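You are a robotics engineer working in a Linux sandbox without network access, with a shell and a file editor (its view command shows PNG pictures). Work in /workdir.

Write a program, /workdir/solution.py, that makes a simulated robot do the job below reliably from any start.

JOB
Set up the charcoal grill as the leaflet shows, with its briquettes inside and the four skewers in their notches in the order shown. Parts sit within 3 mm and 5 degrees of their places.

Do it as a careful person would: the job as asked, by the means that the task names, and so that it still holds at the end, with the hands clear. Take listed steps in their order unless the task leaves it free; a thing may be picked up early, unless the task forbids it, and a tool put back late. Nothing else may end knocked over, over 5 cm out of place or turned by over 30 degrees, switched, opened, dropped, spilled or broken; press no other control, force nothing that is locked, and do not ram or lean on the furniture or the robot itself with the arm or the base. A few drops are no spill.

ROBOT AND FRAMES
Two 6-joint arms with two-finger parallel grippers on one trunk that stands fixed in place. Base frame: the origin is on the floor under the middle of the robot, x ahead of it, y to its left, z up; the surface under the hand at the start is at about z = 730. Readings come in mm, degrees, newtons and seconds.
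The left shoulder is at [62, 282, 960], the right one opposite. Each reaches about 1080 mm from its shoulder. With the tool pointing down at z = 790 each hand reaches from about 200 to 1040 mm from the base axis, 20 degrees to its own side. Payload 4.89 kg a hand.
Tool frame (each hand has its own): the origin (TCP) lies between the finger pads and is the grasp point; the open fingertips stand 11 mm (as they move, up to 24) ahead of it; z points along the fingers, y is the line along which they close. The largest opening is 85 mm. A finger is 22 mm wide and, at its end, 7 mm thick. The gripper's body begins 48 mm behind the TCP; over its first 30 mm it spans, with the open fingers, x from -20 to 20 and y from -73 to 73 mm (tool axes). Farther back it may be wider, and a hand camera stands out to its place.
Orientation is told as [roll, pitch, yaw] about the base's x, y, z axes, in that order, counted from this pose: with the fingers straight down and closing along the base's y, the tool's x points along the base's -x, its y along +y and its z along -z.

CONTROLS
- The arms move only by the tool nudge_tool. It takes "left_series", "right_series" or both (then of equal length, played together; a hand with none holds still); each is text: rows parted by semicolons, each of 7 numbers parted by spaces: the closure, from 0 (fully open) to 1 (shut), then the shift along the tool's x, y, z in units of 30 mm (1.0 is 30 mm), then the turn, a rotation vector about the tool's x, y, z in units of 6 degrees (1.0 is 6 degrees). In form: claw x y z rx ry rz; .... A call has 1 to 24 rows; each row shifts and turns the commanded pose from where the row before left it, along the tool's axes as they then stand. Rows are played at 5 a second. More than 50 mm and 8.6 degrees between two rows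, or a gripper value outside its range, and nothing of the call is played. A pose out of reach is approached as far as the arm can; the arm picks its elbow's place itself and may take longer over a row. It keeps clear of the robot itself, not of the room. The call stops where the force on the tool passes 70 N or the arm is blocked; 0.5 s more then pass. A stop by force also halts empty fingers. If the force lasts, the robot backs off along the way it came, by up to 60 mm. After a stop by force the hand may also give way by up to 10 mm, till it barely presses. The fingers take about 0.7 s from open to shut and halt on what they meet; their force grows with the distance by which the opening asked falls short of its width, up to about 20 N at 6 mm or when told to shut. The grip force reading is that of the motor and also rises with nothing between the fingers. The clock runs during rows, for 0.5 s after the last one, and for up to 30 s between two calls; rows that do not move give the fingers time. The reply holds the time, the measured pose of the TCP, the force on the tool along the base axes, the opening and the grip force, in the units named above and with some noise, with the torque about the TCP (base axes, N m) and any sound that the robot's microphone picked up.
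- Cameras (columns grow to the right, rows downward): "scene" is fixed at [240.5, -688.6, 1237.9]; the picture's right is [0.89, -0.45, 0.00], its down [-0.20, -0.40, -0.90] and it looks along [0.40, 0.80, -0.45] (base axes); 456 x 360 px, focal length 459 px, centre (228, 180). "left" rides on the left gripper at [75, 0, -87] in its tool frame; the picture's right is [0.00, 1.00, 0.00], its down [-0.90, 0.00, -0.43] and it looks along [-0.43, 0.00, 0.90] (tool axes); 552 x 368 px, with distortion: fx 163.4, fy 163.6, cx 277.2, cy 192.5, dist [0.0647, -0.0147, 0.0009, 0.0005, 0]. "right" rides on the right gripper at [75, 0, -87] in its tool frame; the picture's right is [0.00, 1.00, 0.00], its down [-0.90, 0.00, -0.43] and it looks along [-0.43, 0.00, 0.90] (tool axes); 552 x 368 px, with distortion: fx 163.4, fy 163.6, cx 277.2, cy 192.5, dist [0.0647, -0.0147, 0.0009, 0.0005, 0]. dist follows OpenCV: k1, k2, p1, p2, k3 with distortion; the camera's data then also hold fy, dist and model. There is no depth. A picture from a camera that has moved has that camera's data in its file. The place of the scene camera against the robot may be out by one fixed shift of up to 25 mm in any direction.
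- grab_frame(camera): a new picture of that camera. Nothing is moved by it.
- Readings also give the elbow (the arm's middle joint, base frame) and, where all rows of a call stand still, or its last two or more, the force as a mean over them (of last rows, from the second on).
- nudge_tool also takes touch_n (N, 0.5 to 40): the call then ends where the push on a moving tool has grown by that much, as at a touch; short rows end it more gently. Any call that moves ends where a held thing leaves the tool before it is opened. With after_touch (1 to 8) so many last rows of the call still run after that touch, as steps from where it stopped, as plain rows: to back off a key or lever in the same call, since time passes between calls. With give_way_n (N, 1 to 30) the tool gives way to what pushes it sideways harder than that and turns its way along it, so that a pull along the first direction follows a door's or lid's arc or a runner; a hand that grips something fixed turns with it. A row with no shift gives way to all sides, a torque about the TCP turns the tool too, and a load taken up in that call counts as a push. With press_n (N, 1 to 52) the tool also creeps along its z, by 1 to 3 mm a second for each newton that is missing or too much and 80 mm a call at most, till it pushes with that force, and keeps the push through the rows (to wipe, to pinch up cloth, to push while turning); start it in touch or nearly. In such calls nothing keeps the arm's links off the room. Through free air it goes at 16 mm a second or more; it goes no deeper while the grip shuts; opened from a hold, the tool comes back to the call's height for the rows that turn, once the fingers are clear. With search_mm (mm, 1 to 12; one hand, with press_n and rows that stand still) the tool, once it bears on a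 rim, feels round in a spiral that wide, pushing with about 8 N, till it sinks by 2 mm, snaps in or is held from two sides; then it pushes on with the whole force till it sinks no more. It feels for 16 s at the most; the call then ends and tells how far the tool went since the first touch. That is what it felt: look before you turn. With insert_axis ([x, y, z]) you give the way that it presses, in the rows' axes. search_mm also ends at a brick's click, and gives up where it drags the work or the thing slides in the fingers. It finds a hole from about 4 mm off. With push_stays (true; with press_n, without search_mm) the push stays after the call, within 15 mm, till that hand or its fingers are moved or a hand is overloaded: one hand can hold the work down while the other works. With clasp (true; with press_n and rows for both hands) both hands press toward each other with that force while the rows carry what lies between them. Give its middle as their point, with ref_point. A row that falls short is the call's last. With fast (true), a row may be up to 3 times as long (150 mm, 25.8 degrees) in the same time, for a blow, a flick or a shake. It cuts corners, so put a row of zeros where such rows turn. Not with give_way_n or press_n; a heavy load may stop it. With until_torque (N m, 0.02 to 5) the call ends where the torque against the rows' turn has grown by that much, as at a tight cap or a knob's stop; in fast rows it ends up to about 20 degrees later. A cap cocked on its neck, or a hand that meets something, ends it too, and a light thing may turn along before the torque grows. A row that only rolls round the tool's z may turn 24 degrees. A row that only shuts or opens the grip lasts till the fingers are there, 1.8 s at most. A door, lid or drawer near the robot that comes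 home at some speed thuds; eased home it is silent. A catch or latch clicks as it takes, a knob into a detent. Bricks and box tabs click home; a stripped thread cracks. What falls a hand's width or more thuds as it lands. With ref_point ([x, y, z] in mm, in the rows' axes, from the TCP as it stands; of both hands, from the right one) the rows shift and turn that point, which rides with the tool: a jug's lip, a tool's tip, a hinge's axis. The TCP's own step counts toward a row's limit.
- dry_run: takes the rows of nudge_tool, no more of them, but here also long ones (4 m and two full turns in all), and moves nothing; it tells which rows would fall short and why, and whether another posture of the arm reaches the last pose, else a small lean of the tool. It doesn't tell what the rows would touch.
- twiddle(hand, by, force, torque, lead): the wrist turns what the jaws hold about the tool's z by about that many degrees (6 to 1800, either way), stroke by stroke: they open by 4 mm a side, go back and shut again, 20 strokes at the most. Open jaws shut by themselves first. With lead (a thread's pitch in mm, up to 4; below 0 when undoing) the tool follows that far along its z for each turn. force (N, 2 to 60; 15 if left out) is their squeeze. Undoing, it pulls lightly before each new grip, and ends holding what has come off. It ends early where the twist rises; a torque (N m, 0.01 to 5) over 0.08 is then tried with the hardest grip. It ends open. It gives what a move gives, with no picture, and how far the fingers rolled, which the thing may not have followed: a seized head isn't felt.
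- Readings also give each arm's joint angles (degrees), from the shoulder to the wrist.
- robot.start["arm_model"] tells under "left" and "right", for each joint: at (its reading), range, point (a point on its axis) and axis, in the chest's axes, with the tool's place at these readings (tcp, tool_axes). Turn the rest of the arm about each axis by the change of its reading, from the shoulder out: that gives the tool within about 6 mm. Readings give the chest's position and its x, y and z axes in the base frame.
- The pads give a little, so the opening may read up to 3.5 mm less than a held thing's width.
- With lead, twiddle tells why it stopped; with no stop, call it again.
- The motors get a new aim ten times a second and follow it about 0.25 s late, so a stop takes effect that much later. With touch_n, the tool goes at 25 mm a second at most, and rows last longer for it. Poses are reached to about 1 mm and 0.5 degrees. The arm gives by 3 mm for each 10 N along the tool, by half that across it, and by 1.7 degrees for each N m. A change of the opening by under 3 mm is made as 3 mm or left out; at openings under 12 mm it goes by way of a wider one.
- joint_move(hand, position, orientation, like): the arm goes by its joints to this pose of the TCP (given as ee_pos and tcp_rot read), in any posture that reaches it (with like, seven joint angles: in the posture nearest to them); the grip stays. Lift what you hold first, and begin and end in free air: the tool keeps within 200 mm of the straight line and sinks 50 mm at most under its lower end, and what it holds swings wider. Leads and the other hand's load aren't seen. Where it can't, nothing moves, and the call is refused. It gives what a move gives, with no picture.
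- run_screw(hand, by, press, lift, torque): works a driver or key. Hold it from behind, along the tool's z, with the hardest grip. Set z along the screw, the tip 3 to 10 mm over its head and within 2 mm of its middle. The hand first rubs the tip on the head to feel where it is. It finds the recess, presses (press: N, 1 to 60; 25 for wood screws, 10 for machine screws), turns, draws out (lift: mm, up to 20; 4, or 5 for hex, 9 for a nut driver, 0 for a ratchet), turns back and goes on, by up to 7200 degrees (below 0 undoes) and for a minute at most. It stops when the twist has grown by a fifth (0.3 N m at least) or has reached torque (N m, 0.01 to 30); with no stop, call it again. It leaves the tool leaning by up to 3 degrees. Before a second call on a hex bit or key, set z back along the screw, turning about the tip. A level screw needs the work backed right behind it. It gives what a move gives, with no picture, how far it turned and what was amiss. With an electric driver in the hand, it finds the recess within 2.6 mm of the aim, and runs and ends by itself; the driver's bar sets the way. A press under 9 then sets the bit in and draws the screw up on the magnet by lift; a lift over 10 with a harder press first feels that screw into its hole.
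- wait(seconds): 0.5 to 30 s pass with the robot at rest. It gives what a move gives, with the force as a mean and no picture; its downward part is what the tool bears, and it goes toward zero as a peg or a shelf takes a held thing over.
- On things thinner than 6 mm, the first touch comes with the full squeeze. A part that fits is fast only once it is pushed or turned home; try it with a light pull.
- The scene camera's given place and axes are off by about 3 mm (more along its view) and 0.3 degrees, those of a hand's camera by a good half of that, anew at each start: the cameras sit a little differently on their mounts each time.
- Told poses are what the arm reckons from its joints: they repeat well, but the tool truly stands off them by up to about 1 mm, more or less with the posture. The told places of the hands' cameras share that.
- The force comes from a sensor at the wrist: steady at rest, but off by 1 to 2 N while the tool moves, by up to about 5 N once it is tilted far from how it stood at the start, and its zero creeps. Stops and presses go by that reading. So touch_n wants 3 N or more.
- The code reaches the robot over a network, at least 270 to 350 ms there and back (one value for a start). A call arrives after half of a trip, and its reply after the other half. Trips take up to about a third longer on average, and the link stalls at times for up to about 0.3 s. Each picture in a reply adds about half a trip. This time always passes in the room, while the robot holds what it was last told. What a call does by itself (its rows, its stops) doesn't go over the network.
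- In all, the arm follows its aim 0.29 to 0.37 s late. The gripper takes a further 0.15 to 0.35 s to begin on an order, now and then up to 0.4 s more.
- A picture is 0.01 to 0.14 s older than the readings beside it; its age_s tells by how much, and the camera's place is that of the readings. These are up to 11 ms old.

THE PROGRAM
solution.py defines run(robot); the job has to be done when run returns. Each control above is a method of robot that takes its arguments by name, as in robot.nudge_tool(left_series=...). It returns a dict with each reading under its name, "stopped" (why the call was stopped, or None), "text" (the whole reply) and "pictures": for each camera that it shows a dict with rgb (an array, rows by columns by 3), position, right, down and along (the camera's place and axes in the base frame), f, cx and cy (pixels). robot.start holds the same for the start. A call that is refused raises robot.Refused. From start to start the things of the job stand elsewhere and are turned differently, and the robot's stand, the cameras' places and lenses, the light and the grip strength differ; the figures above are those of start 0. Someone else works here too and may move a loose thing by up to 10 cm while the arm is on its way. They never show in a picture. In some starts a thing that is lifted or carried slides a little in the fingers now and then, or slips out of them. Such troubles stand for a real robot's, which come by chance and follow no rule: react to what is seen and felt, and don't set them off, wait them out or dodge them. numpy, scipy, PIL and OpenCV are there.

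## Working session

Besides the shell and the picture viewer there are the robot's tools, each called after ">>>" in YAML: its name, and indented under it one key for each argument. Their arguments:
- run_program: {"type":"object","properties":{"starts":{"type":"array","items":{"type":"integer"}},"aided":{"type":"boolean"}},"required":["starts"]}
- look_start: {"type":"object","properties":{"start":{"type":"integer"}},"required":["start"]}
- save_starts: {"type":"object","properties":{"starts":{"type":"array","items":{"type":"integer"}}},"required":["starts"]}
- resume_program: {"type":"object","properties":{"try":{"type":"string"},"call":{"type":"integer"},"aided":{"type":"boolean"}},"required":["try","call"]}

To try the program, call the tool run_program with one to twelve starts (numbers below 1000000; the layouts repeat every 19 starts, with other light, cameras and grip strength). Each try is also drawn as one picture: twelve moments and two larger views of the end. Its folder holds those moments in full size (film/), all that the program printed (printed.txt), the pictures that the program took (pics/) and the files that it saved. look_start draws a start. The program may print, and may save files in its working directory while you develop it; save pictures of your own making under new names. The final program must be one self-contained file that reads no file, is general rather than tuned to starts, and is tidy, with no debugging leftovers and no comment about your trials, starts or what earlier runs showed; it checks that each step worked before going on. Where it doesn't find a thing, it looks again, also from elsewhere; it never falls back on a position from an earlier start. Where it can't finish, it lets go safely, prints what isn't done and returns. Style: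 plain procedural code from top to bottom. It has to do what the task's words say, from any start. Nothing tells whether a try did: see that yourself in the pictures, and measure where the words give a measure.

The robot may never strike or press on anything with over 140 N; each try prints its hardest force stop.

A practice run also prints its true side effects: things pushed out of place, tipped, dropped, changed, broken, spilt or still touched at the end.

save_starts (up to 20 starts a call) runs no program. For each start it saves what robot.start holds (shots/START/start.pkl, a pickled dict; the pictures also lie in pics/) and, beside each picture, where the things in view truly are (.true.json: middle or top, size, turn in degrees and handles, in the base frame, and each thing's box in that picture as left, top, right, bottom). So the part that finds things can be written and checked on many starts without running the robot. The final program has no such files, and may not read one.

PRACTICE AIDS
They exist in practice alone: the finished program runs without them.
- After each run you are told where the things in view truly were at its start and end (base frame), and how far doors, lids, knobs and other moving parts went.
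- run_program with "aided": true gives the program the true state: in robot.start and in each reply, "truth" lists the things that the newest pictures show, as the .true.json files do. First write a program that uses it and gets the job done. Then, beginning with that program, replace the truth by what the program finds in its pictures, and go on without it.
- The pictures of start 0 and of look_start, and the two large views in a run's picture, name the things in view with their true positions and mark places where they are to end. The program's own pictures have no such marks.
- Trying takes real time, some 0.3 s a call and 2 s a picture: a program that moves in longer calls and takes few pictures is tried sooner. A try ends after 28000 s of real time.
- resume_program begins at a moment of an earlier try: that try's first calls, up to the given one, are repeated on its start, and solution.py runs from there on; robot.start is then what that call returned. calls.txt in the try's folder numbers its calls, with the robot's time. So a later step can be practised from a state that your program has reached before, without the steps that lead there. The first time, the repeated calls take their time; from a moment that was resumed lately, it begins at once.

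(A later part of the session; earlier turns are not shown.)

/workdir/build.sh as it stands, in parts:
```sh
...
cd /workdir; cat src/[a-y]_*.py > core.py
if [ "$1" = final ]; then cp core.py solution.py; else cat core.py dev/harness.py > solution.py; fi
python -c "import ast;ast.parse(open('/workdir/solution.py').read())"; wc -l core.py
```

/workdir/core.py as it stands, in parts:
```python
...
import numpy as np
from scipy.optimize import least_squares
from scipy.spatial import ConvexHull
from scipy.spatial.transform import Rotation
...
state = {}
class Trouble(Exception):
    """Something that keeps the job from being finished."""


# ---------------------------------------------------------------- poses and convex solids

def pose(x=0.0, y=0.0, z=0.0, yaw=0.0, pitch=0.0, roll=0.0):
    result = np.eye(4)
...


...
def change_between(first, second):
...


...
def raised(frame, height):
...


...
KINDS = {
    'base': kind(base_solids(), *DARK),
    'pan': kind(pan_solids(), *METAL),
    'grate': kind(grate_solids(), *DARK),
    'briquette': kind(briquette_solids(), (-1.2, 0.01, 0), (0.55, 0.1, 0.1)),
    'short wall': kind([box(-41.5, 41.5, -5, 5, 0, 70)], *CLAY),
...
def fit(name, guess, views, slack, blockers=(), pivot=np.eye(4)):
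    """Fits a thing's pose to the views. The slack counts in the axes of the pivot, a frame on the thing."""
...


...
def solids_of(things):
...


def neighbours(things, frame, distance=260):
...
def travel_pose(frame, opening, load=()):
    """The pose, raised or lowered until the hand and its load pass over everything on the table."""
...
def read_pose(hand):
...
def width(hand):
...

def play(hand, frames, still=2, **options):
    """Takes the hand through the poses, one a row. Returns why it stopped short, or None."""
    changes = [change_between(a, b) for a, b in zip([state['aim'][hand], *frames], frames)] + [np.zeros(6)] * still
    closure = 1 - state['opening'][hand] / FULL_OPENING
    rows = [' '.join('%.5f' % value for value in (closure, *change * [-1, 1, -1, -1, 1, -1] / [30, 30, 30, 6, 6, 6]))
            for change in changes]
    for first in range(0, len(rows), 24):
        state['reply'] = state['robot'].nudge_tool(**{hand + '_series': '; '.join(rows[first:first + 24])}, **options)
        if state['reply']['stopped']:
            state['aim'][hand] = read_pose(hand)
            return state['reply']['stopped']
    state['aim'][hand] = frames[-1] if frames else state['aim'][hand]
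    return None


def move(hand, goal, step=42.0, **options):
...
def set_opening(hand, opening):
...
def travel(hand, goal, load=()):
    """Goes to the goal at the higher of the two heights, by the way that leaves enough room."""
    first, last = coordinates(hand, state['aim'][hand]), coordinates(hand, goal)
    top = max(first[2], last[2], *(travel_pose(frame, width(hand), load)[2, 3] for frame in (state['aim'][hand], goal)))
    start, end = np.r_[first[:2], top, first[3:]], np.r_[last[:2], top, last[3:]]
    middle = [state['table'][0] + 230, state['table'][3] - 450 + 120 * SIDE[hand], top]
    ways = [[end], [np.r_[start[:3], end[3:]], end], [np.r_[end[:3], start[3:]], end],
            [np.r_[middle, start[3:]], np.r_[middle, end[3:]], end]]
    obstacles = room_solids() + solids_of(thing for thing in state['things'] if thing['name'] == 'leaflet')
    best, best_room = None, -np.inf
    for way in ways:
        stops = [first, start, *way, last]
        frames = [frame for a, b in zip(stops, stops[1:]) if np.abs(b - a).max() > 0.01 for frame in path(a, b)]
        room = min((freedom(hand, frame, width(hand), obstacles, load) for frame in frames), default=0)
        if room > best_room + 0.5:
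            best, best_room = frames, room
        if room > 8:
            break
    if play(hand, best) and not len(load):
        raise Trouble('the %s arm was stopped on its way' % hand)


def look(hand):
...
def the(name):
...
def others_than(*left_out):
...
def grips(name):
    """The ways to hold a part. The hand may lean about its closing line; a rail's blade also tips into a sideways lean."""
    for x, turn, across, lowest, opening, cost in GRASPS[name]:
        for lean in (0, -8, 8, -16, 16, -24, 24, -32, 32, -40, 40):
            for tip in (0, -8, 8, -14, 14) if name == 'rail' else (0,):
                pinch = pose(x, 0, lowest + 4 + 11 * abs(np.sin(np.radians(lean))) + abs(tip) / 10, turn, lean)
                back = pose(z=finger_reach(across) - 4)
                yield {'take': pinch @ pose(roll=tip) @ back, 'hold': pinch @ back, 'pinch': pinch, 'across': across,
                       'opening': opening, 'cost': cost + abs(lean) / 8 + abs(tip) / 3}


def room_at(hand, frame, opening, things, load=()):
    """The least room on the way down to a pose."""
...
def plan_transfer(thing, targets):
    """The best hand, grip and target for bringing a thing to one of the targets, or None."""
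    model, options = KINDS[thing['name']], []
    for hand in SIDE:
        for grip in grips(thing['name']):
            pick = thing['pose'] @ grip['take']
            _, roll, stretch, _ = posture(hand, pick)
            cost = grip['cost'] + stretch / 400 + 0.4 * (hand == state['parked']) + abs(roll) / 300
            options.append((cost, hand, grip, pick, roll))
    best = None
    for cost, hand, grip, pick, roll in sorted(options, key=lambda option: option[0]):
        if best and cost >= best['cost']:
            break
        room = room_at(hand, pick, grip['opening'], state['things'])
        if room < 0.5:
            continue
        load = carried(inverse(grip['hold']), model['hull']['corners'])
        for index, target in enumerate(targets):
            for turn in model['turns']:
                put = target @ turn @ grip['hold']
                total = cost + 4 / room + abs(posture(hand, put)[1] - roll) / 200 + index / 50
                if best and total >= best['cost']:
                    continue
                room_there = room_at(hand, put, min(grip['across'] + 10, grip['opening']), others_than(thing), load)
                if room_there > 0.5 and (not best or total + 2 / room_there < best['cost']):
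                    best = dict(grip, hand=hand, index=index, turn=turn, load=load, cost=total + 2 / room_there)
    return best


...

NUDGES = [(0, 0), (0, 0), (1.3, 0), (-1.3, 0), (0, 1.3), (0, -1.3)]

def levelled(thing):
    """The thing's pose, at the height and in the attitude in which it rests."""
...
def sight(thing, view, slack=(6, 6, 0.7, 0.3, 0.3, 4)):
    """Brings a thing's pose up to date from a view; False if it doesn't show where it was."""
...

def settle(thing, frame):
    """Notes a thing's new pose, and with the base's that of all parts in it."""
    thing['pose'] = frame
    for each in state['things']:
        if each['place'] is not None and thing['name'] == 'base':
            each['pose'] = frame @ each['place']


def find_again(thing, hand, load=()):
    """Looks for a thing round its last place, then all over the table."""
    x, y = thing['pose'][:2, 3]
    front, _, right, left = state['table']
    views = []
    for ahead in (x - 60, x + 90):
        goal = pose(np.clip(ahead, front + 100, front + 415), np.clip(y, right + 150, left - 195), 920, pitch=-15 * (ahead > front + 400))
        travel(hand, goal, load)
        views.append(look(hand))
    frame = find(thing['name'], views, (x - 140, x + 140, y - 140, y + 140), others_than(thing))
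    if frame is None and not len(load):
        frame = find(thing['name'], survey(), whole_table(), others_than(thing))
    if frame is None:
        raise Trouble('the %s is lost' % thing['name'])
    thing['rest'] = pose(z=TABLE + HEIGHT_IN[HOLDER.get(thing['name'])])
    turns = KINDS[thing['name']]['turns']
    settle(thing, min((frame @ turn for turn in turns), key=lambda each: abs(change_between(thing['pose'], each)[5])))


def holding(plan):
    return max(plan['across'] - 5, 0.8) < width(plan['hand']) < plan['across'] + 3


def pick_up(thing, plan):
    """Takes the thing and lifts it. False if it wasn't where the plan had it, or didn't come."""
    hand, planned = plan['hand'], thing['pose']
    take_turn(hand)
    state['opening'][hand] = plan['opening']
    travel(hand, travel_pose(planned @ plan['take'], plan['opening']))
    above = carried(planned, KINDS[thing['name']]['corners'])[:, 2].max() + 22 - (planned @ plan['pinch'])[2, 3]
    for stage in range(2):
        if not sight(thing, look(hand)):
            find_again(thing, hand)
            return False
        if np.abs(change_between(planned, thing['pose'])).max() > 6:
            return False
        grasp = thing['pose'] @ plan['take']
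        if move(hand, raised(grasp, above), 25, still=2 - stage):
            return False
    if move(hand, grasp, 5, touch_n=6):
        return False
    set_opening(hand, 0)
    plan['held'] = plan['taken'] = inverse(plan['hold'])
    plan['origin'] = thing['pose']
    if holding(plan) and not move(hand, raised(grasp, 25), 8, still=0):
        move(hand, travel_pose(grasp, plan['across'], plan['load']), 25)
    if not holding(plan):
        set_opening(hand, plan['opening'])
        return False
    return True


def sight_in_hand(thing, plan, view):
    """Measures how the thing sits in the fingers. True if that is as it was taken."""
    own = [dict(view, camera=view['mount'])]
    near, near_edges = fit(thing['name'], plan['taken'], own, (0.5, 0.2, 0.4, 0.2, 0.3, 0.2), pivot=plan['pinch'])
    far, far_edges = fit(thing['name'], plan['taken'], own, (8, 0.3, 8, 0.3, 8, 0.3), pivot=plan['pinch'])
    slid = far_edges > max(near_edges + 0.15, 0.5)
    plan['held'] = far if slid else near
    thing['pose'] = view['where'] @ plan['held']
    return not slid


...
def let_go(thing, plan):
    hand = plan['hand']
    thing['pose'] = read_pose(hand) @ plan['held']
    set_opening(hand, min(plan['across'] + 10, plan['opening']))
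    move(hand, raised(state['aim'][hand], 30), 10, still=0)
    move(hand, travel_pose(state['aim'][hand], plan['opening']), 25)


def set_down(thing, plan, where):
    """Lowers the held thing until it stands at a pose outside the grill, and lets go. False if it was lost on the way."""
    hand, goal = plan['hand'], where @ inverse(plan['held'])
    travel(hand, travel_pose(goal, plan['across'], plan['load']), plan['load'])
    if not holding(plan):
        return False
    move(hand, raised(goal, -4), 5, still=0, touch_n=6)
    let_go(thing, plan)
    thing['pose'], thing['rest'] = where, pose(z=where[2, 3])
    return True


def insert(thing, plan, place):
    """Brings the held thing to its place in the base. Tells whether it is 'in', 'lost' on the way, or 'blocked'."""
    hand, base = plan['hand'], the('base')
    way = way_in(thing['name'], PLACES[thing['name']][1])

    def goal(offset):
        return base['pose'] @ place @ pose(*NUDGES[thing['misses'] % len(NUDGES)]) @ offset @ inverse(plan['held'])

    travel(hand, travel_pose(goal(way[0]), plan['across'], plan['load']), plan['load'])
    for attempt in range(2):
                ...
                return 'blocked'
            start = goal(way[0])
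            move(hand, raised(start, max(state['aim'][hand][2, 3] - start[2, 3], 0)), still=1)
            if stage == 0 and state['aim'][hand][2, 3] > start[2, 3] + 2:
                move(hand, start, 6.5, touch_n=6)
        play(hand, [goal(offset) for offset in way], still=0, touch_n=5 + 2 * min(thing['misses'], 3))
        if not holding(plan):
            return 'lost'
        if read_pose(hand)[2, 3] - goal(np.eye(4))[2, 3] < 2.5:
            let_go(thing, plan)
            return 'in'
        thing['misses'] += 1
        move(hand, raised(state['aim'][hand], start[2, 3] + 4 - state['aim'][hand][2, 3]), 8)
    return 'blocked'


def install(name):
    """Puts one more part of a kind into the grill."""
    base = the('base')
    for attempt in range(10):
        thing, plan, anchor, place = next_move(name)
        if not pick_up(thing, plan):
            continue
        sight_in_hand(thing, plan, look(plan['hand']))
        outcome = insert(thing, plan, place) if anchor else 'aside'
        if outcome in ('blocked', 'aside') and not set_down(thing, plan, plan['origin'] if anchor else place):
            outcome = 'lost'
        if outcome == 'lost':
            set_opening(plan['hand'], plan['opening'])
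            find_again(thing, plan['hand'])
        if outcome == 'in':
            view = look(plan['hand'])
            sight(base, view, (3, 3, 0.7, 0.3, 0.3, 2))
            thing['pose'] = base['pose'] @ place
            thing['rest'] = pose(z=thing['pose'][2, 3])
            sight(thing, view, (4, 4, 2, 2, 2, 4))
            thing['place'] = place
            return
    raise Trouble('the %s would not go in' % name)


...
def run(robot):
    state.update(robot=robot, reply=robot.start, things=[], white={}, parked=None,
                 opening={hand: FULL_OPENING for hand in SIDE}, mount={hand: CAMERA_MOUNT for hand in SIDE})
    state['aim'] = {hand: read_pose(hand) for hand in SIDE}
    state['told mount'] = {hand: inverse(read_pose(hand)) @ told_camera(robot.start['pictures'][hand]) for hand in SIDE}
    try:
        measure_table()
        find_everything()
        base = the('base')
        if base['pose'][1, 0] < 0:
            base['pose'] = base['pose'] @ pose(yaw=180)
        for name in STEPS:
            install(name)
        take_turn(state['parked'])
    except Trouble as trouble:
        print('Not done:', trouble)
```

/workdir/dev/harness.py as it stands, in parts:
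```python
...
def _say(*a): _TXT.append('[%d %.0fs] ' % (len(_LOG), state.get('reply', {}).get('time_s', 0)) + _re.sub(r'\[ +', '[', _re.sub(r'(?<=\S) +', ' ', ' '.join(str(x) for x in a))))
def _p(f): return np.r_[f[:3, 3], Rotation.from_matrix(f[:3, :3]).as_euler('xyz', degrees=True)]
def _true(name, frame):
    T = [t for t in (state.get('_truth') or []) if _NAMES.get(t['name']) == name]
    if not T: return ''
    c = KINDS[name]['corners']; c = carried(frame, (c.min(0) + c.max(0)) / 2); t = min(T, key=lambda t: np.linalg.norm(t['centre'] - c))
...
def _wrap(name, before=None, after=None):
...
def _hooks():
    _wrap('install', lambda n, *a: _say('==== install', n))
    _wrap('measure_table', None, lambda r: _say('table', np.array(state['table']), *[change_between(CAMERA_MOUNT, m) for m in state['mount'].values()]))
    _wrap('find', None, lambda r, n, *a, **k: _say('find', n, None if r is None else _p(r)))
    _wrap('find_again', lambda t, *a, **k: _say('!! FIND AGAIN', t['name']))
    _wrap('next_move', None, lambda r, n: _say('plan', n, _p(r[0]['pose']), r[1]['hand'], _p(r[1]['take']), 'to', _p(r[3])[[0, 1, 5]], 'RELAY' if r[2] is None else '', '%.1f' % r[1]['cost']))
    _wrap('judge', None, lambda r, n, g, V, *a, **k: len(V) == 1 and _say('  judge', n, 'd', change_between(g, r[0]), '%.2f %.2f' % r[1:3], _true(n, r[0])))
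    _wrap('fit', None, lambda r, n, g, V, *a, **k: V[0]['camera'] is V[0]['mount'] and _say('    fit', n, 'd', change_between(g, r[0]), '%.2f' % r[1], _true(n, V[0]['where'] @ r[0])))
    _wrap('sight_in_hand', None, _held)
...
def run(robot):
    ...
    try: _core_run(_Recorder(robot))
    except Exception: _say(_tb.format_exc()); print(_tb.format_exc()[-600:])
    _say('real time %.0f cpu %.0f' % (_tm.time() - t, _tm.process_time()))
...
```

```bash
cd /workdir && . ./env.sh && cp -r src src_v8 && python - <<'EOF'
from dev.sub import sub
sub('src/a_head.py',
('from scipy.optimize import least_squares\n',''),
('''    """Something that keeps the job from being finished."""
''','''    """Something that keeps the job from being finished."""


class Slipped(Exception):
    """The held part has left the fingers."""
'''))
sub('src/f_motion.py',
('''        if state['reply']['stopped']:
            state['aim'][hand] = read_pose(hand)
            return state['reply']['stopped']
    state['aim'][hand] = frames[-1] if frames else state['aim'][hand]
    return None
''','''        stopped = state['reply']['stopped']
        if stopped or state['held'] and not holding(state['held']):
            state['aim'][hand] = read_pose(hand)
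            if state['held'] and ('left the tool' in (stopped or '') or not holding(state['held'])):
                raise Slipped
            return stopped
    state['aim'][hand] = frames[-1] if frames else state['aim'][hand]
    return None
'''),
('''def play(hand,''','''def holding(plan):
    return max(plan['across'] - 5, 0.8) < width(plan['hand']) < plan['across'] + 3


def play(hand,'''),
('''    if play(hand, best) and not len(load):''','''    if play(hand, best):'''))
sub('src/h_plan.py',
('''                room_there = room_at(hand, put, min(grip['across'] + 10, grip['opening']), others_than(thing), load)
''','''                room_there = min(room_at(hand, put, opening, others_than(thing), load) for opening in (grip['across'], grip['release']))
'''),
("""'opening': opening, 'cost'""","""'opening': opening, 'release': min(across + 10, opening), 'cost'"""))
sub('src/i_act.py',
('''def holding(plan):
    return max(plan['across'] - 5, 0.8) < width(plan['hand']) < plan['across'] + 3


''',''),
('''def settle(thing, frame):''','''def sight_base(view, slack=(4, 4, 0.7, 0.3, 0.3, 2)):
    """Like sight, for the base together with the walls and rails that it carries."""
    base = the('base')
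    fitted = [thing for thing in state['things'] if thing['place'] is not None and thing['place'][2, 3] + KINDS[thing['name']]['corners'][:, 2].max() > 85]
    frame, edges = fit('base', levelled(base), [view], slack, solids_of(neighbours(others_than(base, *fitted), base['pose'])),
                       fittings=solids_of(dict(thing, pose=thing['place']) for thing in fitted))
    if edges > 0.45:
        settle(base, frame)
    return edges > 0.45


def settle(thing, frame):'''),
('def find_again(thing, hand, load=()):','def find_again(thing, hand):'),
('travel(hand, goal, load)','travel(hand, goal)'),
('if frame is None and not len(load):','if frame is None:'),
('''    if holding(plan) and not move(hand, raised(grasp, 25), 8, still=0):
        move(hand, travel_pose(grasp, plan['across'], plan['load']), 25)
    if not holding(plan):
        set_opening(hand, plan['opening'])
        return False
    return True
''','''    if not holding(plan):
        set_opening(hand, plan['opening'])
        return False
    state['held'] = plan
    move(hand, raised(grasp, 25), 8, still=0)
    move(hand, travel_pose(grasp, plan['across'], plan['load']), 25)
    return True
'''),
('''    far, far_edges = fit(thing['name'], plan['taken'], own, (8, 0.3, 8, 0.3, 8, 0.3), pivot=plan['pinch'])
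    slid = far_edges > max(near_edges + 0.15, 0.5)
    plan['held'] = far if slid else near
    thing['pose'] = view['where'] @ plan['held']
    return not slid
''','''    far, far_edges = max((fit(thing['name'], plan['taken'] @ pose(z=-sunk), own, (5, 0.3, 4, 0.3, 4, 0.3), pivot=plan['pinch'])
                          for sunk in (0, 7, 15, 23)), key=lambda result: result[1])
    slid = far_edges > max(near_edges + 0.15, 0.5)
    plan['held'] = far if slid and thing['name'] not in HARD_TO_SEE else near
    thing['pose'] = view['where'] @ plan['held']
    return not slid
'''),
('''    set_opening(hand, min(plan['across'] + 10, plan['opening']))
''','''    state['held'] = None
    set_opening(hand, plan['release'])
'''),
(''' and lets go. False if it was lost on the way."""''',''' and lets go."""'''),
('''    if not holding(plan):
        return False
    move(hand, raised(goal, -4), 5, still=0, touch_n=6)
    let_go(thing, plan)
    thing['pose'], thing['rest'] = where, pose(z=where[2, 3])
    return True
''','''    move(hand, raised(goal, -4), 5, still=0, touch_n=6)
    let_go(thing, plan)
    thing['pose'], thing['rest'] = where, pose(z=where[2, 3])
'''),
("""'in', 'lost' on the way, or 'blocked'.""","""'in', 'blocked', or the base is 'gone'."""),
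('''            if not holding(plan):
                return 'lost'
            sight_in_hand(thing, plan, view)
            if not sight(base, view, (4, 4, 0.7, 0.3, 0.3, 2)):
                find_again(base, hand, plan['load'])
                return 'blocked'
''','''            sight_in_hand(thing, plan, view)
            if not sight_base(view) and stage:
                return 'gone'
'''),
('''        if not holding(plan):
            return 'lost'
        if read_pose''','''        if read_pose'''),
('''        if not pick_up(thing, plan):
            continue
        sight_in_hand(thing, plan, look(plan['hand']))
        outcome = insert(thing, plan, place) if anchor else 'aside'
        if outcome in ('blocked', 'aside') and not set_down(thing, plan, plan['origin'] if anchor else place):
            outcome = 'lost'
        if outcome == 'lost':
            set_opening(plan['hand'], plan['opening'])
            find_again(thing, plan['hand'])
        if outcome == 'in':
            view = look(plan['hand'])
            sight(base, view, (3, 3, 0.7, 0.3, 0.3, 2))
''','''        try:
            if not pick_up(thing, plan):
                continue
            steady = sight_in_hand(thing, plan, look(plan['hand'])) or name not in HARD_TO_SEE or attempt > 4
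            outcome = insert(thing, plan, place) if anchor and steady else 'aside'
            if outcome != 'in':
                set_down(thing, plan, plan['origin'] if anchor else place)
        except Slipped:
            state['held'], outcome = None, 'lost'
            set_opening(plan['hand'], plan['opening'])
            thing['pose'] = read_pose(plan['hand']) @ plan['held']
            find_again(thing, plan['hand'])
        if outcome == 'gone':
            find_again(base, plan['hand'])
        if outcome == 'in':
            view = look(plan['hand'])
            sight_base(view, (3, 3, 0.7, 0.3, 0.3, 2))
'''),
('''NUDGES = ''','''HARD_TO_SEE = ('briquette', 'short wall', 'long wall')
NUDGES = '''),
("white={}, parked=None,","white={}, parked=None, held=None,"))
sub('dev/harness.py',
("""    _wrap('fit', None, lambda r, n, g, V, *a, **k: V[0]['camera'] is V[0]['mount'] and _say('    fit', n, 'd', change_between(g, r[0]), '%.2f' % r[1], _true(n, V[0]['where'] @ r[0])))""",
"""    _wrap('fit', None, lambda r, n, g, V, *a, **k: (V[0]['camera'] is V[0]['mount'] or 'fittings' in k) and _say('    fit', n, 'd', change_between(g, r[0]), '%.2f' % r[1], _true(n, (np.eye(4) if 'fittings' in k else V[0]['where']) @ r[0])))"""),
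("""    except Exception: _say(""","""    except Exception: _say("""))
EOF
./build.sh && grep -n "Trouble as" -A3 core.py
```

```text
1122 core.py
1121:    except Trouble as trouble:
1122-        print('Not done:', trouble)
```

>>> run_program:
  starts: [200,201,202,203,204,205,206,207,208,209,210,211]
  aided: true

```text
start 200: the program ran to its end; ended at 255 s after 109 calls; force stops 0; side effects: gr pan is still touched; picture: runs/009_start200/film.png
truly, at the start (base frame, mm): grill base middle [618.0, 103.0, 781.0], turned -91.0 degrees; ash pan middle [511.0, 380.0, 739.0], turned 105.0 degrees; fire grate middle [696.0, 342.0, 740.0], turned -127.0 degrees; charcoal briquette middle [840.0, 431.0, 742.0], turned 142.0 degrees; charcoal briquette middle [893.0, 55.0, 742.0], turned 70.0 degrees; charcoal briquette middle [744.0, 535.0, 742.0], turned -134.0 degrees; charcoal briquette middle [620.0, 527.0, 742.0], turned -148.0 degrees; charcoal briquette middle [843.0, 346.0, 742.0], turned -102.0 degrees; long clay wall middle [777.0, 94.0, 773.0], turned -92.0 degrees; short clay wall middle [739.0, 155.0, 773.0], turned -92.0 degrees; long clay wall middle [817.0, 92.0, 773.0], turned -92.0 degrees; short clay wall middle [735.0, 35.0, 773.0], turned -92.0 degrees; notched rail middle [726.0, -190.0, 739.0], turned -109.0 degrees; notched rail middle [822.0, -217.0, 739.0], turned -102.0 degrees; tomato skewer middle [548.0, -194.0, 758.0], turned -86.0 degrees; shallot skewer middle [539.0, -70.0, 758.0], turned -86.0 degrees
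truly, at the end (base frame, mm): grill base middle [618.0, 103.0, 781.0], turned -91.0 degrees; ash pan middle [619.0, 84.0, 827.0], turned 89.0 degrees; fire grate middle [696.0, 342.0, 740.0], turned -127.0 degrees; charcoal briquette middle [893.0, 55.0, 742.0], turned 70.0 degrees; charcoal briquette middle [744.0, 535.0, 742.0], turned -134.0 degrees; charcoal briquette middle [620.0, 527.0, 742.0], turned -148.0 degrees; charcoal briquette middle [843.0, 346.0, 742.0], turned -102.0 degrees; long clay wall middle [777.0, 94.0, 773.0], turned -92.0 degrees; short clay wall middle [739.0, 155.0, 773.0], turned -92.0 degrees; long clay wall middle [817.0, 92.0, 773.0], turned -92.0 degrees; short clay wall middle [735.0, 35.0, 773.0], turned -92.0 degrees; notched rail middle [726.0, -190.0, 739.0], turned -109.0 degrees; notched rail middle [822.0, -217.0, 739.0], turned -102.0 degrees; tomato skewer middle [548.0, -194.0, 758.0], turned -86.0 degrees; shallot skewer middle [539.0, -70.0, 758.0], turned -86.0 degrees; garlic skewer middle [552.0, -257.0, 758.0], turned -86.0 degrees
y
    state['reply'] = state['robot'].nudge_tool(**{hand + '_series': '; '.join(rows[first:first + 24])}, **options)
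                     ~~~~~~~~~~~~~~~~~~~~~~~~~^^^^^^^^^^^^^^^^^^^^^^^^^^^^^^^^^^^^^^^^^^^^^^^^^^^^^^^^^^^^^^^^^^^^
  File "solution.py", line 1140, in call
    r = getattr(self.r, method)(**kw); _LOG.append((method, kw, _pack(r)))
           ~~~~~~~~~~~~^^
Refused: row 1 steps farther than a row can; nothing moved

start 201: the program ran to its end; ended at 797 s after 371 calls; force stops 0; side effects: gr long0 is still touched; picture: runs/009_start201/film.png
truly, at the start (base frame, mm): grill base middle [522.0, 157.0, 781.0], turned -95.0 degrees; ash pan middle [434.0, 373.0, 739.0], turned 33.0 degrees; fire grate middle [578.0, 381.0, 740.0], turned -90.0 degrees; charcoal briquette middle [690.0, 484.0, 742.0], turned -6.0 degrees; charcoal briquette middle [705.0, 368.0, 742.0], turned -50.0 degrees; charcoal briquette middle [485.0, 524.0, 742.0], turned -155.0 degrees; charcoal briquette middle [621.0, 592.0, 742.0], turned 165.0 degrees; charcoal briquette middle [791.0, 495.0, 742.0], turned -136.0 degrees; long clay wall middle [675.0, 160.0, 773.0], turned -90.0 degrees; short clay wall middle [635.0, 220.0, 773.0], turned -90.0 degrees; long clay wall middle [715.0, 160.0, 773.0], turned -90.0 degrees; short clay wall middle [635.0, 100.0, 773.0], turned -90.0 degrees; notched rail middle [615.0, -117.0, 739.0], turned -86.0 degrees; notched rail middle [693.0, -75.0, 739.0], turned -75.0 degrees; tomato skewer middle [497.0, -157.0, 758.0], turned -89.0 degrees; shallot skewer middle [494.0, -33.0, 758.0], turned -89.0 degrees
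truly, at the end (base frame, mm): grill base middle [522.0, 157.0, 781.0], turned -95.0 degrees; ash pan middle [522.0, 157.0, 759.0], turned 85.0 degrees; fire grate middle [522.0, 157.0, 772.0], turned -95.0 degrees; charcoal briquette middle [517.0, 95.0, 784.0], turned -94.0 degrees; charcoal briquette middle [527.0, 219.0, 784.0], turned -94.0 degrees; charcoal briquette middle [519.0, 126.0, 784.0], turned 85.0 degrees; charcoal briquette middle [523.0, 158.0, 784.0], turned -95.0 degrees; charcoal briquette middle [525.0, 190.0, 784.0], turned -95.0 degrees; long clay wall middle [654.0, 160.0, 773.0], turned -89.0 degrees; short clay wall middle [620.0, 217.0, 773.0], turned -90.0 degrees; long clay wall middle [694.0, 161.0, 773.0], turned -89.0 degrees; short clay wall middle [530.0, 257.0, 785.0], turned -4.0 degrees; notched rail middle [615.0, -117.0, 739.0], turned -86.0 degrees; notched rail middle [693.0, -75.0, 739.0], turned -75.0 degrees; tomato skewer middle [497.0, -157.0, 758.0], turned -89.0 degrees; shallot skewer middle [494.0, -33.0, 758.0], turned -89.0 degrees
Not done: the short wall would not go in

start 202: the program ran to its end; ended at 966 s after 430 calls; force stops 0; side effects: gr chillis broken; picture: runs/009_start202/film.png
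truly, at the start (base frame, mm): grill base middle [528.0, 200.0, 781.0], turned -93.0 degrees; ash pan middle [411.0, 433.0, 739.0], turned -78.0 degrees; fire grate middle [654.0, 440.0, 740.0], turned 1.0 degrees; charcoal briquette middle [419.0, 281.0, 742.0], turned 7.0 degrees; charcoal briquette middle [737.0, 544.0, 742.0], turned -78.0 degrees; charcoal briquette middle [496.0, 571.0, 742.0], turned 160.0 degrees; charcoal briquette middle [766.0, 592.0, 742.0], turned 89.0 degrees; charcoal briquette middle [594.0, 555.0, 742.0], turned -65.0 degrees; long clay wall middle [675.0, 210.0, 773.0], turned -90.0 degrees; short clay wall middle [635.0, 270.0, 773.0], turned -90.0 degrees; long clay wall middle [715.0, 210.0, 773.0], turned -90.0 degrees; short clay wall middle [635.0, 150.0, 773.0], turned -90.0 degrees; notched rail middle [803.0, 61.0, 739.0], turned 88.0 degrees; notched rail middle [723.0, -36.0, 739.0], turned -85.0 degrees; tomato skewer middle [589.0, -130.0, 758.0], turned -93.0 degrees; shallot skewer middle [596.0, -6.0, 758.0], turned -93.0 degrees
truly, at the end (base frame, mm): grill base middle [528.0, 200.0, 781.0], turned -93.0 degrees; ash pan middle [528.0, 201.0, 759.0], turned -93.0 degrees; fire grate middle [528.0, 200.0, 772.0], turned -93.0 degrees; charcoal briquette middle [525.0, 137.0, 784.0], turned -93.0 degrees; charcoal briquette middle [529.0, 232.0, 784.0], turned -93.0 degrees; charcoal briquette middle [526.0, 169.0, 784.0], turned 87.0 degrees; charcoal briquette middle [528.0, 200.0, 784.0], turned 87.0 degrees; charcoal briquette middle [530.0, 263.0, 784.0], turned -93.0 degrees; long clay wall middle [578.0, 198.0, 785.0], turned -93.0 degrees; short clay wall middle [523.0, 101.0, 785.0], turned 177.0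 degrees; long clay wall middle [478.0, 203.0, 785.0], turned -93.0 degrees; short clay wall middle [532.0, 300.0, 785.0], turned -3.0 degrees; notched rail middle [478.0, 202.0, 829.0], turned 87.0 degrees; notched rail middle [578.0, 198.0, 829.0], turned -93.0 degrees; tomato skewer middle [532.0, 266.0, 829.0], turned -93.0 degrees; shallot skewer middle [531.0, 223.0, 829.0], turned -92.0 degrees

start 203: the program ran to its end; ended at 1069 s after 498 calls; force stops 0; side effects: none; picture: runs/009_start203/film.png
truly, at the start (base frame, mm): grill base middle [613.0, 122.0, 781.0], turned -91.0 degrees; ash pan middle [541.0, 299.0, 739.0], turned -177.0 degrees; fire grate middle [659.0, 463.0, 740.0], turned 175.0 degrees; charcoal briquette middle [496.0, 208.0, 742.0], turned -81.0 degrees; charcoal briquette middle [883.0, 511.0, 742.0], turned 119.0 degrees; charcoal briquette middle [755.0, 316.0, 742.0], turned 59.0 degrees; charcoal briquette middle [884.0, 321.0, 742.0], turned 164.0 degrees; charcoal briquette middle [678.0, 302.0, 742.0], turned -120.0 degrees; long clay wall middle [805.0, 95.0, 773.0], turned -87.0 degrees; short clay wall middle [761.0, 152.0, 773.0], turned -87.0 degrees; long clay wall middle [845.0, 97.0, 773.0], turned -87.0 degrees; short clay wall middle [769.0, 32.0, 773.0], turned -87.0 degrees; notched rail middle [742.0, -183.0, 739.0], turned -87.0 degrees; notched rail middle [816.0, -227.0, 739.0], turned -98.0 degrees; tomato skewer middle [563.0, -192.0, 758.0], turned -96.0 degrees; shallot skewer middle [577.0, -68.0, 758.0], turned -96.0 degrees
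truly, at the end (base frame, mm): grill base middle [613.0, 122.0, 781.0], turned -91.0 degrees; ash pan middle [613.0, 123.0, 761.0], turned 89.0 degrees; fire grate middle [614.0, 122.0, 774.0], turned 90.0 degrees; charcoal briquette middle [612.0, 90.0, 785.0], turned -91.0 degrees; charcoal briquette middle [883.0, 511.0, 742.0], turned 119.0 degrees; charcoal briquette middle [755.0, 316.0, 742.0], turned 59.0 degrees; charcoal briquette middle [884.0, 321.0, 742.0], turned 164.0 degrees; charcoal briquette middle [671.0, 297.0, 742.0], turned -119.0 degrees; long clay wall middle [805.0, 95.0, 773.0], turned -87.0 degrees; short clay wall middle [761.0, 152.0, 773.0], turned -87.0 degrees; long clay wall middle [845.0, 97.0, 773.0], turned -87.0 degrees; short clay wall middle [769.0, 32.0, 773.0], turned -87.0 degrees; notched rail middle [742.0, -183.0, 739.0], turned -87.0 degrees; notched rail middle [816.0, -227.0, 739.0], turned -98.0 degrees; tomato skewer middle [563.0, -192.0, 758.0], turned -96.0 degrees; shallot skewer middle [577.0, -68.0, 758.0], turned -96.0 degrees
Not done: the briquette would not go in

start 204: the program ran to its end; ended at 1042 s after 479 calls; force stops 0; side effects: none; picture: runs/009_start204/film.png
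truly, at the start (base frame, mm): grill base middle [501.0, 163.0, 781.0], turned -93.0 degrees; ash pan middle [401.0, 444.0, 739.0], turned -100.0 degrees; fire grate middle [565.0, 399.0, 740.0], turned -89.0 degrees; charcoal briquette middle [758.0, 188.0, 742.0], turned 143.0 degrees; charcoal briquette middle [665.0, 457.0, 742.0], turned 15.0 degrees; charcoal briquette middle [553.0, 539.0, 742.0], turned 164.0 degrees; charcoal briquette middle [710.0, 355.0, 742.0], turned 152.0 degrees; charcoal briquette middle [737.0, 478.0, 742.0], turned -117.0 degrees; long clay wall middle [656.0, 171.0, 773.0], turned -91.0 degrees; short clay wall middle [617.0, 232.0, 773.0], turned -91.0 degrees; long clay wall middle [696.0, 171.0, 773.0], turned -91.0 degrees; short clay wall middle [616.0, 112.0, 773.0], turned -91.0 degrees; notched rail middle [632.0, -137.0, 739.0], turned -89.0 degrees; notched rail middle [729.0, -113.0, 739.0], turned -72.0 degrees; tomato skewer middle [475.0, -170.0, 758.0], turned -69.0 degrees; shallot skewer middle [430.0, -55.0, 758.0], turned -69.0 degrees
truly, at the end (base frame, mm): grill base middle [501.0, 163.0, 781.0], turned -93.0 degrees; ash pan middle [501.0, 163.0, 759.0], turned -93.0 degrees; fire grate middle [500.0, 163.0, 772.0], turned -93.0 degrees; charcoal briquette middle [504.0, 225.0, 784.0], turned 86.0 degrees; charcoal briquette middle [499.0, 131.0, 784.0], turned -94.0 degrees; charcoal briquette middle [501.0, 162.0, 784.0], turned 87.0 degrees; charcoal briquette middle [497.0, 99.0, 784.0], turned 86.0 degrees; charcoal briquette middle [503.0, 195.0, 784.0], turned -94.0 degrees; long clay wall middle [551.0, 159.0, 785.0], turned -93.0 degrees; short clay wall middle [495.0, 63.0, 785.0], turned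 176.0 degrees; long clay wall middle [451.0, 166.0, 785.0], turned -93.0 degrees; short clay wall middle [507.0, 263.0, 785.0], turned -4.0 degrees; notched rail middle [551.0, 160.0, 829.0], turned -94.0 degrees; notched rail middle [451.0, 166.0, 829.0], turned -94.0 degrees; tomato skewer middle [504.0, 228.0, 829.0], turned -94.0 degrees; shallot skewer middle [503.0, 185.0, 829.0], turned -93.0 degrees

start 205: the program ran to its end; ended at 962 s after 434 calls; force stops 0; side effects: none; picture: runs/009_start205/film.png
truly, at the start (base frame, mm): grill base middle [586.0, 317.0, 781.0], turned -87.0 degrees; ash pan middle [545.0, 554.0, 739.0], turned -77.0 degrees; fire grate middle [697.0, 542.0, 740.0], turned -102.0 degrees; charcoal briquette middle [801.0, 496.0, 742.0], turned 86.0 degrees; charcoal briquette middle [725.0, 723.0, 742.0], turned 133.0 degrees; charcoal briquette middle [868.0, 538.0, 742.0], turned -12.0 degrees; charcoal briquette middle [594.0, 719.0, 742.0], turned -61.0 degrees; charcoal briquette middle [900.0, 700.0, 742.0], turned 167.0 degrees; long clay wall middle [761.0, 287.0, 773.0], turned -94.0 degrees; short clay wall middle [725.0, 349.0, 773.0], turned -94.0 degrees; long clay wall middle [801.0, 284.0, 773.0], turned -94.0 degrees; short clay wall middle [717.0, 230.0, 773.0], turned -94.0 degrees; notched rail middle [846.0, -5.0, 739.0], turned 168.0 degrees; notched rail middle [869.0, 176.0, 739.0], turned 93.0 degrees; tomato skewer middle [573.0, 23.0, 758.0], turned -93.0 degrees; shallot skewer middle [580.0, 147.0, 758.0], turned -93.0 degrees
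truly, at the end (base frame, mm): grill base middle [586.0, 317.0, 781.0], turned -87.0 degrees; ash pan middle [586.0, 318.0, 759.0], turned -88.0 degrees; fire grate middle [586.0, 317.0, 772.0], turned -87.0 degrees; charcoal briquette middle [583.0, 380.0, 784.0], turned 92.0 degrees; charcoal briquette middle [587.0, 286.0, 784.0], turned 93.0 degrees; charcoal briquette middle [589.0, 255.0, 784.0], turned -88.0 degrees; charcoal briquette middle [585.0, 350.0, 784.0], turned -88.0 degrees; charcoal briquette middle [586.0, 317.0, 784.0], turned 92.0 degrees; long clay wall middle [636.0, 319.0, 785.0], turned -87.0 degrees; short clay wall middle [590.0, 217.0, 785.0], turned -178.0 degrees; long clay wall middle [536.0, 314.0, 785.0], turned -88.0 degrees; short clay wall middle [580.0, 417.0, 785.0], turned 3.0 degrees; notched rail middle [635.0, 319.0, 829.0], turned -88.0 degrees; notched rail middle [536.0, 314.0, 829.0], turned 93.0 degrees; tomato skewer middle [583.0, 383.0, 829.0], turned -87.0 degrees; shallot skewer middle [585.0, 340.0, 829.0], turned -87.0 degrees

start 206: the program ran to its end; ended at 1045 s after 496 calls; force stops 0; side effects: gr shallots broken; picture: runs/009_start206/film.png
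truly, at the start (base frame, mm): grill base middle [669.0, 100.0, 781.0], turned -89.0 degrees; ash pan middle [610.0, 321.0, 739.0], turned 103.0 degrees; fire grate middle [741.0, 364.0, 740.0], turned -88.0 degrees; charcoal briquette middle [827.0, 403.0, 742.0], turned -47.0 degrees; charcoal briquette middle [897.0, 318.0, 742.0], turned -173.0 degrees; charcoal briquette middle [624.0, 495.0, 742.0], turned 134.0 degrees; charcoal briquette middle [930.0, 504.0, 742.0], turned 91.0 degrees; charcoal briquette middle [829.0, 480.0, 742.0], turned -78.0 degrees; long clay wall middle [831.0, 95.0, 773.0], turned -94.0 degrees; short clay wall middle [795.0, 158.0, 773.0], turned -94.0 degrees; long clay wall middle [871.0, 92.0, 773.0], turned -94.0 degrees; short clay wall middle [787.0, 38.0, 773.0], turned -94.0 degrees; notched rail middle [777.0, -193.0, 739.0], turned -89.0 degrees; notched rail middle [958.0, -159.0, 739.0], turned -74.0 degrees; tomato skewer middle [641.0, -227.0, 758.0], turned -73.0 degrees; shallot skewer middle [604.0, -108.0, 758.0], turned -73.0 degrees
truly, at the end (base frame, mm): grill base middle [669.0, 100.0, 781.0], turned -89.0 degrees; ash pan middle [670.0, 100.0, 759.0], turned 91.0 degrees; fire grate middle [670.0, 100.0, 772.0], turned -89.0 degrees; charcoal briquette middle [670.0, 67.0, 784.0], turned -89.0 degrees; charcoal briquette middle [671.0, 37.0, 784.0], turned 91.0 degrees; charcoal briquette middle [668.0, 162.0, 784.0], turned 91.0 degrees; charcoal briquette middle [669.0, 99.0, 784.0], turned 91.0 degrees; charcoal briquette middle [669.0, 130.0, 784.0], turned -89.0 degrees; long clay wall middle [720.0, 100.0, 785.0], turned -89.0 degrees; short clay wall middle [667.0, 199.0, 785.0], turned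 1.0 degrees; long clay wall middle [620.0, 98.0, 785.0], turned -89.0 degrees; short clay wall middle [672.0, 0.0, 785.0], turned -179.0 degrees; notched rail middle [719.0, 100.0, 829.0], turned -89.0 degrees; notched rail middle [619.0, 98.0, 829.0], turned -89.0 degrees; tomato skewer middle [669.0, 166.0, 829.0], turned -89.0 degrees; shallot skewer middle [671.0, 121.0, 829.0], turned -89.0 degrees
Not done: the pepper would not go in

start 207: the program ran to its end; ended at 905 s after 422 calls; force stops 0; side effects: none; picture: runs/009_start207/film.png
truly, at the start (base frame, mm): grill base middle [670.0, 107.0, 781.0], turned -89.0 degrees; ash pan middle [597.0, 405.0, 739.0], turned 75.0 degrees; fire grate middle [803.0, 499.0, 740.0], turned 151.0 degrees; charcoal briquette middle [710.0, 341.0, 742.0], turned -71.0 degrees; charcoal briquette middle [817.0, 326.0, 742.0], turned -126.0 degrees; charcoal briquette middle [700.0, 265.0, 742.0], turned -108.0 degrees; charcoal briquette middle [886.0, 350.0, 742.0], turned -174.0 degrees; charcoal briquette middle [916.0, 168.0, 742.0], turned -176.0 degrees; long clay wall middle [825.0, 110.0, 773.0], turned -90.0 degrees; short clay wall middle [785.0, 170.0, 773.0], turned -90.0 degrees; long clay wall middle [865.0, 110.0, 773.0], turned -90.0 degrees; short clay wall middle [785.0, 50.0, 773.0], turned -90.0 degrees; notched rail middle [785.0, -145.0, 739.0], turned -90.0 degrees; notched rail middle [852.0, -174.0, 739.0], turned -84.0 degrees; tomato skewer middle [671.0, -193.0, 758.0], turned -92.0 degrees; shallot skewer middle [675.0, -69.0, 758.0], turned -92.0 degrees
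truly, at the end (base frame, mm): grill base middle [670.0, 107.0, 781.0], turned -89.0 degrees; ash pan middle [670.0, 108.0, 759.0], turned 91.0 degrees; fire grate middle [670.0, 107.0, 772.0], turned 92.0 degrees; charcoal briquette middle [671.0, 44.0, 784.0], turned -89.0 degrees; charcoal briquette middle [669.0, 138.0, 784.0], turned -89.0 degrees; charcoal briquette middle [668.0, 170.0, 784.0], turned -89.0 degrees; charcoal briquette middle [669.0, 106.0, 784.0], turned 92.0 degrees; charcoal briquette middle [670.0, 76.0, 784.0], turned 92.0 degrees; long clay wall middle [720.0, 108.0, 785.0], turned -89.0 degrees; short clay wall middle [673.0, 7.0, 785.0], turned -179.0 degrees; long clay wall middle [620.0, 106.0, 785.0], turned -88.0 degrees; short clay wall middle [667.0, 207.0, 785.0], turned 1.0 degrees; notched rail middle [719.0, 109.0, 829.0], turned -88.0 degrees; notched rail middle [620.0, 106.0, 829.0], turned -89.0 degrees; tomato skewer middle [668.0, 173.0, 829.0], turned -89.0 degrees; shallot skewer middle [670.0, 130.0, 829.0], turned -88.0 degrees

start 208: the program ran to its end; ended at 931 s after 425 calls; force stops 0; side effects: none; picture: runs/009_start208/film.png
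truly, at the start (base frame, mm): grill base middle [655.0, 216.0, 781.0], turned -77.0 degrees; ash pan middle [605.0, 445.0, 739.0], turned -90.0 degrees; fire grate middle [773.0, 473.0, 740.0], turned -115.0 degrees; charcoal briquette middle [515.0, 401.0, 742.0], turned 95.0 degrees; charcoal briquette middle [893.0, 452.0, 742.0], turned 47.0 degrees; charcoal briquette middle [536.0, 584.0, 742.0], turned -27.0 degrees; charcoal briquette middle [608.0, 607.0, 742.0], turned -67.0 degrees; charcoal briquette middle [820.0, 642.0, 742.0], turned -146.0 degrees; long clay wall middle [859.0, 199.0, 773.0], turned -100.0 degrees; short clay wall middle [831.0, 266.0, 773.0], turned -100.0 degrees; long clay wall middle [899.0, 192.0, 773.0], turned -100.0 degrees; short clay wall middle [809.0, 147.0, 773.0], turned -100.0 degrees; notched rail middle [768.0, -55.0, 739.0], turned -85.0 degrees; notched rail middle [880.0, -86.0, 739.0], turned -103.0 degrees; tomato skewer middle [596.0, -116.0, 758.0], turned -96.0 degrees; shallot skewer middle [609.0, 7.0, 758.0], turned -96.0 degrees
truly, at the end (base frame, mm): grill base middle [655.0, 216.0, 781.0], turned -77.0 degrees; ash pan middle [654.0, 216.0, 759.0], turned -77.0 degrees; fire grate middle [654.0, 216.0, 772.0], turned -77.0 degrees; charcoal briquette middle [640.0, 277.0, 784.0], turned 103.0 degrees; charcoal briquette middle [647.0, 246.0, 784.0], turned 103.0 degrees; charcoal briquette middle [662.0, 185.0, 784.0], turned -77.0 degrees; charcoal briquette middle [654.0, 215.0, 784.0], turned -77.0 degrees; charcoal briquette middle [669.0, 153.0, 784.0], turned 103.0 degrees; long clay wall middle [704.0, 227.0, 785.0], turned -77.0 degrees; short clay wall middle [633.0, 313.0, 785.0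], turned -167.0 degrees; long clay wall middle [606.0, 205.0, 785.0], turned -77.0 degrees; short clay wall middle [678.0, 118.0, 785.0], turned -167.0 degrees; notched rail middle [606.0, 204.0, 829.0], turned -77.0 degrees; notched rail middle [704.0, 227.0, 829.0], turned -77.0 degrees; tomato skewer middle [639.0, 279.0, 829.0], turned -77.0 degrees; shallot skewer middle [650.0, 237.0, 829.0], turned -77.0 degrees

start 209: the program ran to its end; ended at 1044 s after 472 calls; force stops 0; side effects: none; picture: runs/009_start209/film.png
truly, at the start (base frame, mm): grill base middle [573.0, 102.0, 781.0], turned -92.0 degrees; ash pan middle [435.0, 304.0, 739.0], turned 95.0 degrees; fire grate middle [583.0, 450.0, 740.0], turned 67.0 degrees; charcoal briquette middle [647.0, -148.0, 742.0], turned 74.0 degrees; charcoal briquette middle [755.0, 392.0, 742.0], turned 50.0 degrees; charcoal briquette middle [861.0, 439.0, 742.0], turned 138.0 degrees; charcoal briquette middle [791.0, 266.0, 742.0], turned 122.0 degrees; charcoal briquette middle [548.0, 268.0, 742.0], turned -115.0 degrees; long clay wall middle [725.0, 110.0, 773.0], turned -90.0 degrees; short clay wall middle [685.0, 170.0, 773.0], turned -90.0 degrees; long clay wall middle [765.0, 110.0, 773.0], turned -90.0 degrees; short clay wall middle [685.0, 50.0, 773.0], turned -90.0 degrees; notched rail middle [823.0, -93.0, 739.0], turned -97.0 degrees; notched rail middle [748.0, -230.0, 739.0], turned -94.0 degrees; tomato skewer middle [510.0, -230.0, 758.0], turned -77.0 degrees; shallot skewer middle [483.0, -109.0, 758.0], turned -77.0 degrees
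truly, at the end (base frame, mm): grill base middle [573.0, 102.0, 781.0], turned -92.0 degrees; ash pan middle [574.0, 101.0, 759.0], turned 88.0 degrees; fire grate middle [574.0, 102.0, 772.0], turned 88.0 degrees; charcoal briquette middle [571.0, 41.0, 784.0], turned 88.0 degrees; charcoal briquette middle [574.0, 134.0, 784.0], turned 88.0 degrees; charcoal briquette middle [573.0, 102.0, 784.0], turned 88.0 degrees; charcoal briquette middle [572.0, 70.0, 784.0], turned 88.0 degrees; charcoal briquette middle [575.0, 165.0, 784.0], turned -92.0 degrees; long clay wall middle [624.0, 101.0, 785.0], turned -92.0 degrees; short clay wall middle [571.0, 2.0, 785.0], turned 178.0 degrees; long clay wall middle [523.0, 105.0, 785.0], turned -92.0 degrees; short clay wall middle [576.0, 202.0, 785.0], turned -2.0 degrees; notched rail middle [524.0, 104.0, 829.0], turned -92.0 degrees; notched rail middle [624.0, 101.0, 829.0], turned -92.0 degrees; tomato skewer middle [575.0, 169.0, 829.0], turned -92.0 degrees; shallot skewer middle [575.0, 125.0, 829.0], turned -92.0 degrees

start 210: the program ran to its end; ended at 906 s after 421 calls; force stops 0; side effects: gr shallots broken; gr garlics broken; gr chillis broken; picture: runs/009_start210/film.png
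truly, at the start (base frame, mm): grill base middle [524.0, 126.0, 781.0], turned -94.0 degrees; ash pan middle [388.0, 311.0, 739.0], turned -88.0 degrees; fire grate middle [524.0, 391.0, 740.0], turned -116.0 degrees; charcoal briquette middle [679.0, 447.0, 742.0], turned -2.0 degrees; charcoal briquette middle [842.0, 513.0, 742.0], turned 119.0 degrees; charcoal briquette middle [689.0, 334.0, 742.0], turned 142.0 degrees; charcoal briquette middle [721.0, 261.0, 742.0], turned 90.0 degrees; charcoal briquette middle [783.0, 151.0, 742.0], turned 114.0 degrees; long clay wall middle [675.0, 110.0, 773.0], turned -90.0 degrees; short clay wall middle [635.0, 170.0, 773.0], turned -90.0 degrees; long clay wall middle [715.0, 110.0, 773.0], turned -90.0 degrees; short clay wall middle [635.0, 50.0, 773.0], turned -90.0 degrees; notched rail middle [634.0, -149.0, 739.0], turned -91.0 degrees; notched rail middle [689.0, -178.0, 739.0], turned -82.0 degrees; tomato skewer middle [495.0, -229.0, 758.0], turned -75.0 degrees; shallot skewer middle [463.0, -109.0, 758.0], turned -75.0 degrees
truly, at the end (base frame, mm): grill base middle [524.0, 126.0, 781.0], turned -94.0 degrees; ash pan middle [524.0, 126.0, 759.0], turned -94.0 degrees; fire grate middle [523.0, 126.0, 772.0], turned -94.0 degrees; charcoal briquette middle [524.0, 126.0, 784.0], turned -94.0 degrees; charcoal briquette middle [528.0, 189.0, 784.0], turned 86.0 degrees; charcoal briquette middle [520.0, 65.0, 784.0], turned 86.0 degrees; charcoal briquette middle [526.0, 158.0, 784.0], turned 86.0 degrees; charcoal briquette middle [521.0, 95.0, 784.0], turned 86.0 degrees; long clay wall middle [574.0, 123.0, 785.0], turned -94.0 degrees; short clay wall middle [518.0, 26.0, 785.0], turned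 176.0 degrees; long clay wall middle [474.0, 129.0, 785.0], turned -94.0 degrees; short clay wall middle [529.0, 227.0, 785.0], turned -4.0 degrees; notched rail middle [474.0, 130.0, 829.0], turned -94.0 degrees; notched rail middle [574.0, 123.0, 829.0], turned -94.0 degrees; tomato skewer middle [528.0, 192.0, 829.0], turned -94.0 degrees; shallot skewer middle [525.0, 148.0, 829.0], turned -94.0 degrees

start 211: the program ran to its end; ended at 650 s after 305 calls; force stops 1, the hardest at 71 N; side effects: none; picture: runs/009_start211/film.png
truly, at the start (base frame, mm): grill base middle [563.0, 195.0, 781.0], turned -85.0 degrees; ash pan middle [477.0, 429.0, 739.0], turned -124.0 degrees; fire grate middle [617.0, 527.0, 740.0], turned -95.0 degrees; charcoal briquette middle [438.0, 274.0, 742.0], turned 33.0 degrees; charcoal briquette middle [880.0, 508.0, 742.0], turned -155.0 degrees; charcoal briquette middle [614.0, 388.0, 742.0], turned 42.0 degrees; charcoal briquette middle [820.0, 490.0, 742.0], turned 16.0 degrees; charcoal briquette middle [723.0, 477.0, 742.0], turned 67.0 degrees; long clay wall middle [752.0, 239.0, 773.0], turned -72.0 degrees; short clay wall middle [696.0, 284.0, 773.0], turned -72.0 degrees; long clay wall middle [791.0, 251.0, 773.0], turned -72.0 degrees; short clay wall middle [732.0, 169.0, 773.0], turned -72.0 degrees; notched rail middle [699.0, -111.0, 739.0], turned -79.0 degrees; notched rail middle [854.0, -139.0, 739.0], turned 88.0 degrees; tomato skewer middle [540.0, -151.0, 758.0], turned -64.0 degrees; shallot skewer middle [486.0, -40.0, 758.0], turned -64.0 degrees
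truly, at the end (base frame, mm): grill base middle [563.0, 195.0, 781.0], turned -85.0 degrees; ash pan middle [564.0, 194.0, 759.0], turned -85.0 degrees; fire grate middle [564.0, 194.0, 772.0], turned -85.0 degrees; charcoal briquette middle [558.0, 255.0, 784.0], turned 95.0 degrees; charcoal briquette middle [563.0, 195.0, 784.0], turned 95.0 degrees; charcoal briquette middle [561.0, 225.0, 784.0], turned 95.0 degrees; charcoal briquette middle [569.0, 132.0, 784.0], turned -85.0 degrees; charcoal briquette middle [566.0, 164.0, 784.0], turned 95.0 degrees; long clay wall middle [613.0, 198.0, 785.0], turned -85.0 degrees; short clay wall middle [554.0, 294.0, 785.0], turned 5.0 degrees; long clay wall middle [513.0, 190.0, 785.0], turned -85.0 degrees; short clay wall middle [571.0, 94.0, 785.0], turned 5.0 degrees; notched rail middle [514.0, 191.0, 829.0], turned -85.0 degrees; notched rail middle [854.0, -139.0, 739.0], turned 88.0 degrees; tomato skewer middle [540.0, -151.0, 758.0], turned -64.0 degrees; shallot skewer middle [486.0, -40.0, 758.0], turned -64.0 degrees
Not done: the right arm was stopped on its way
```

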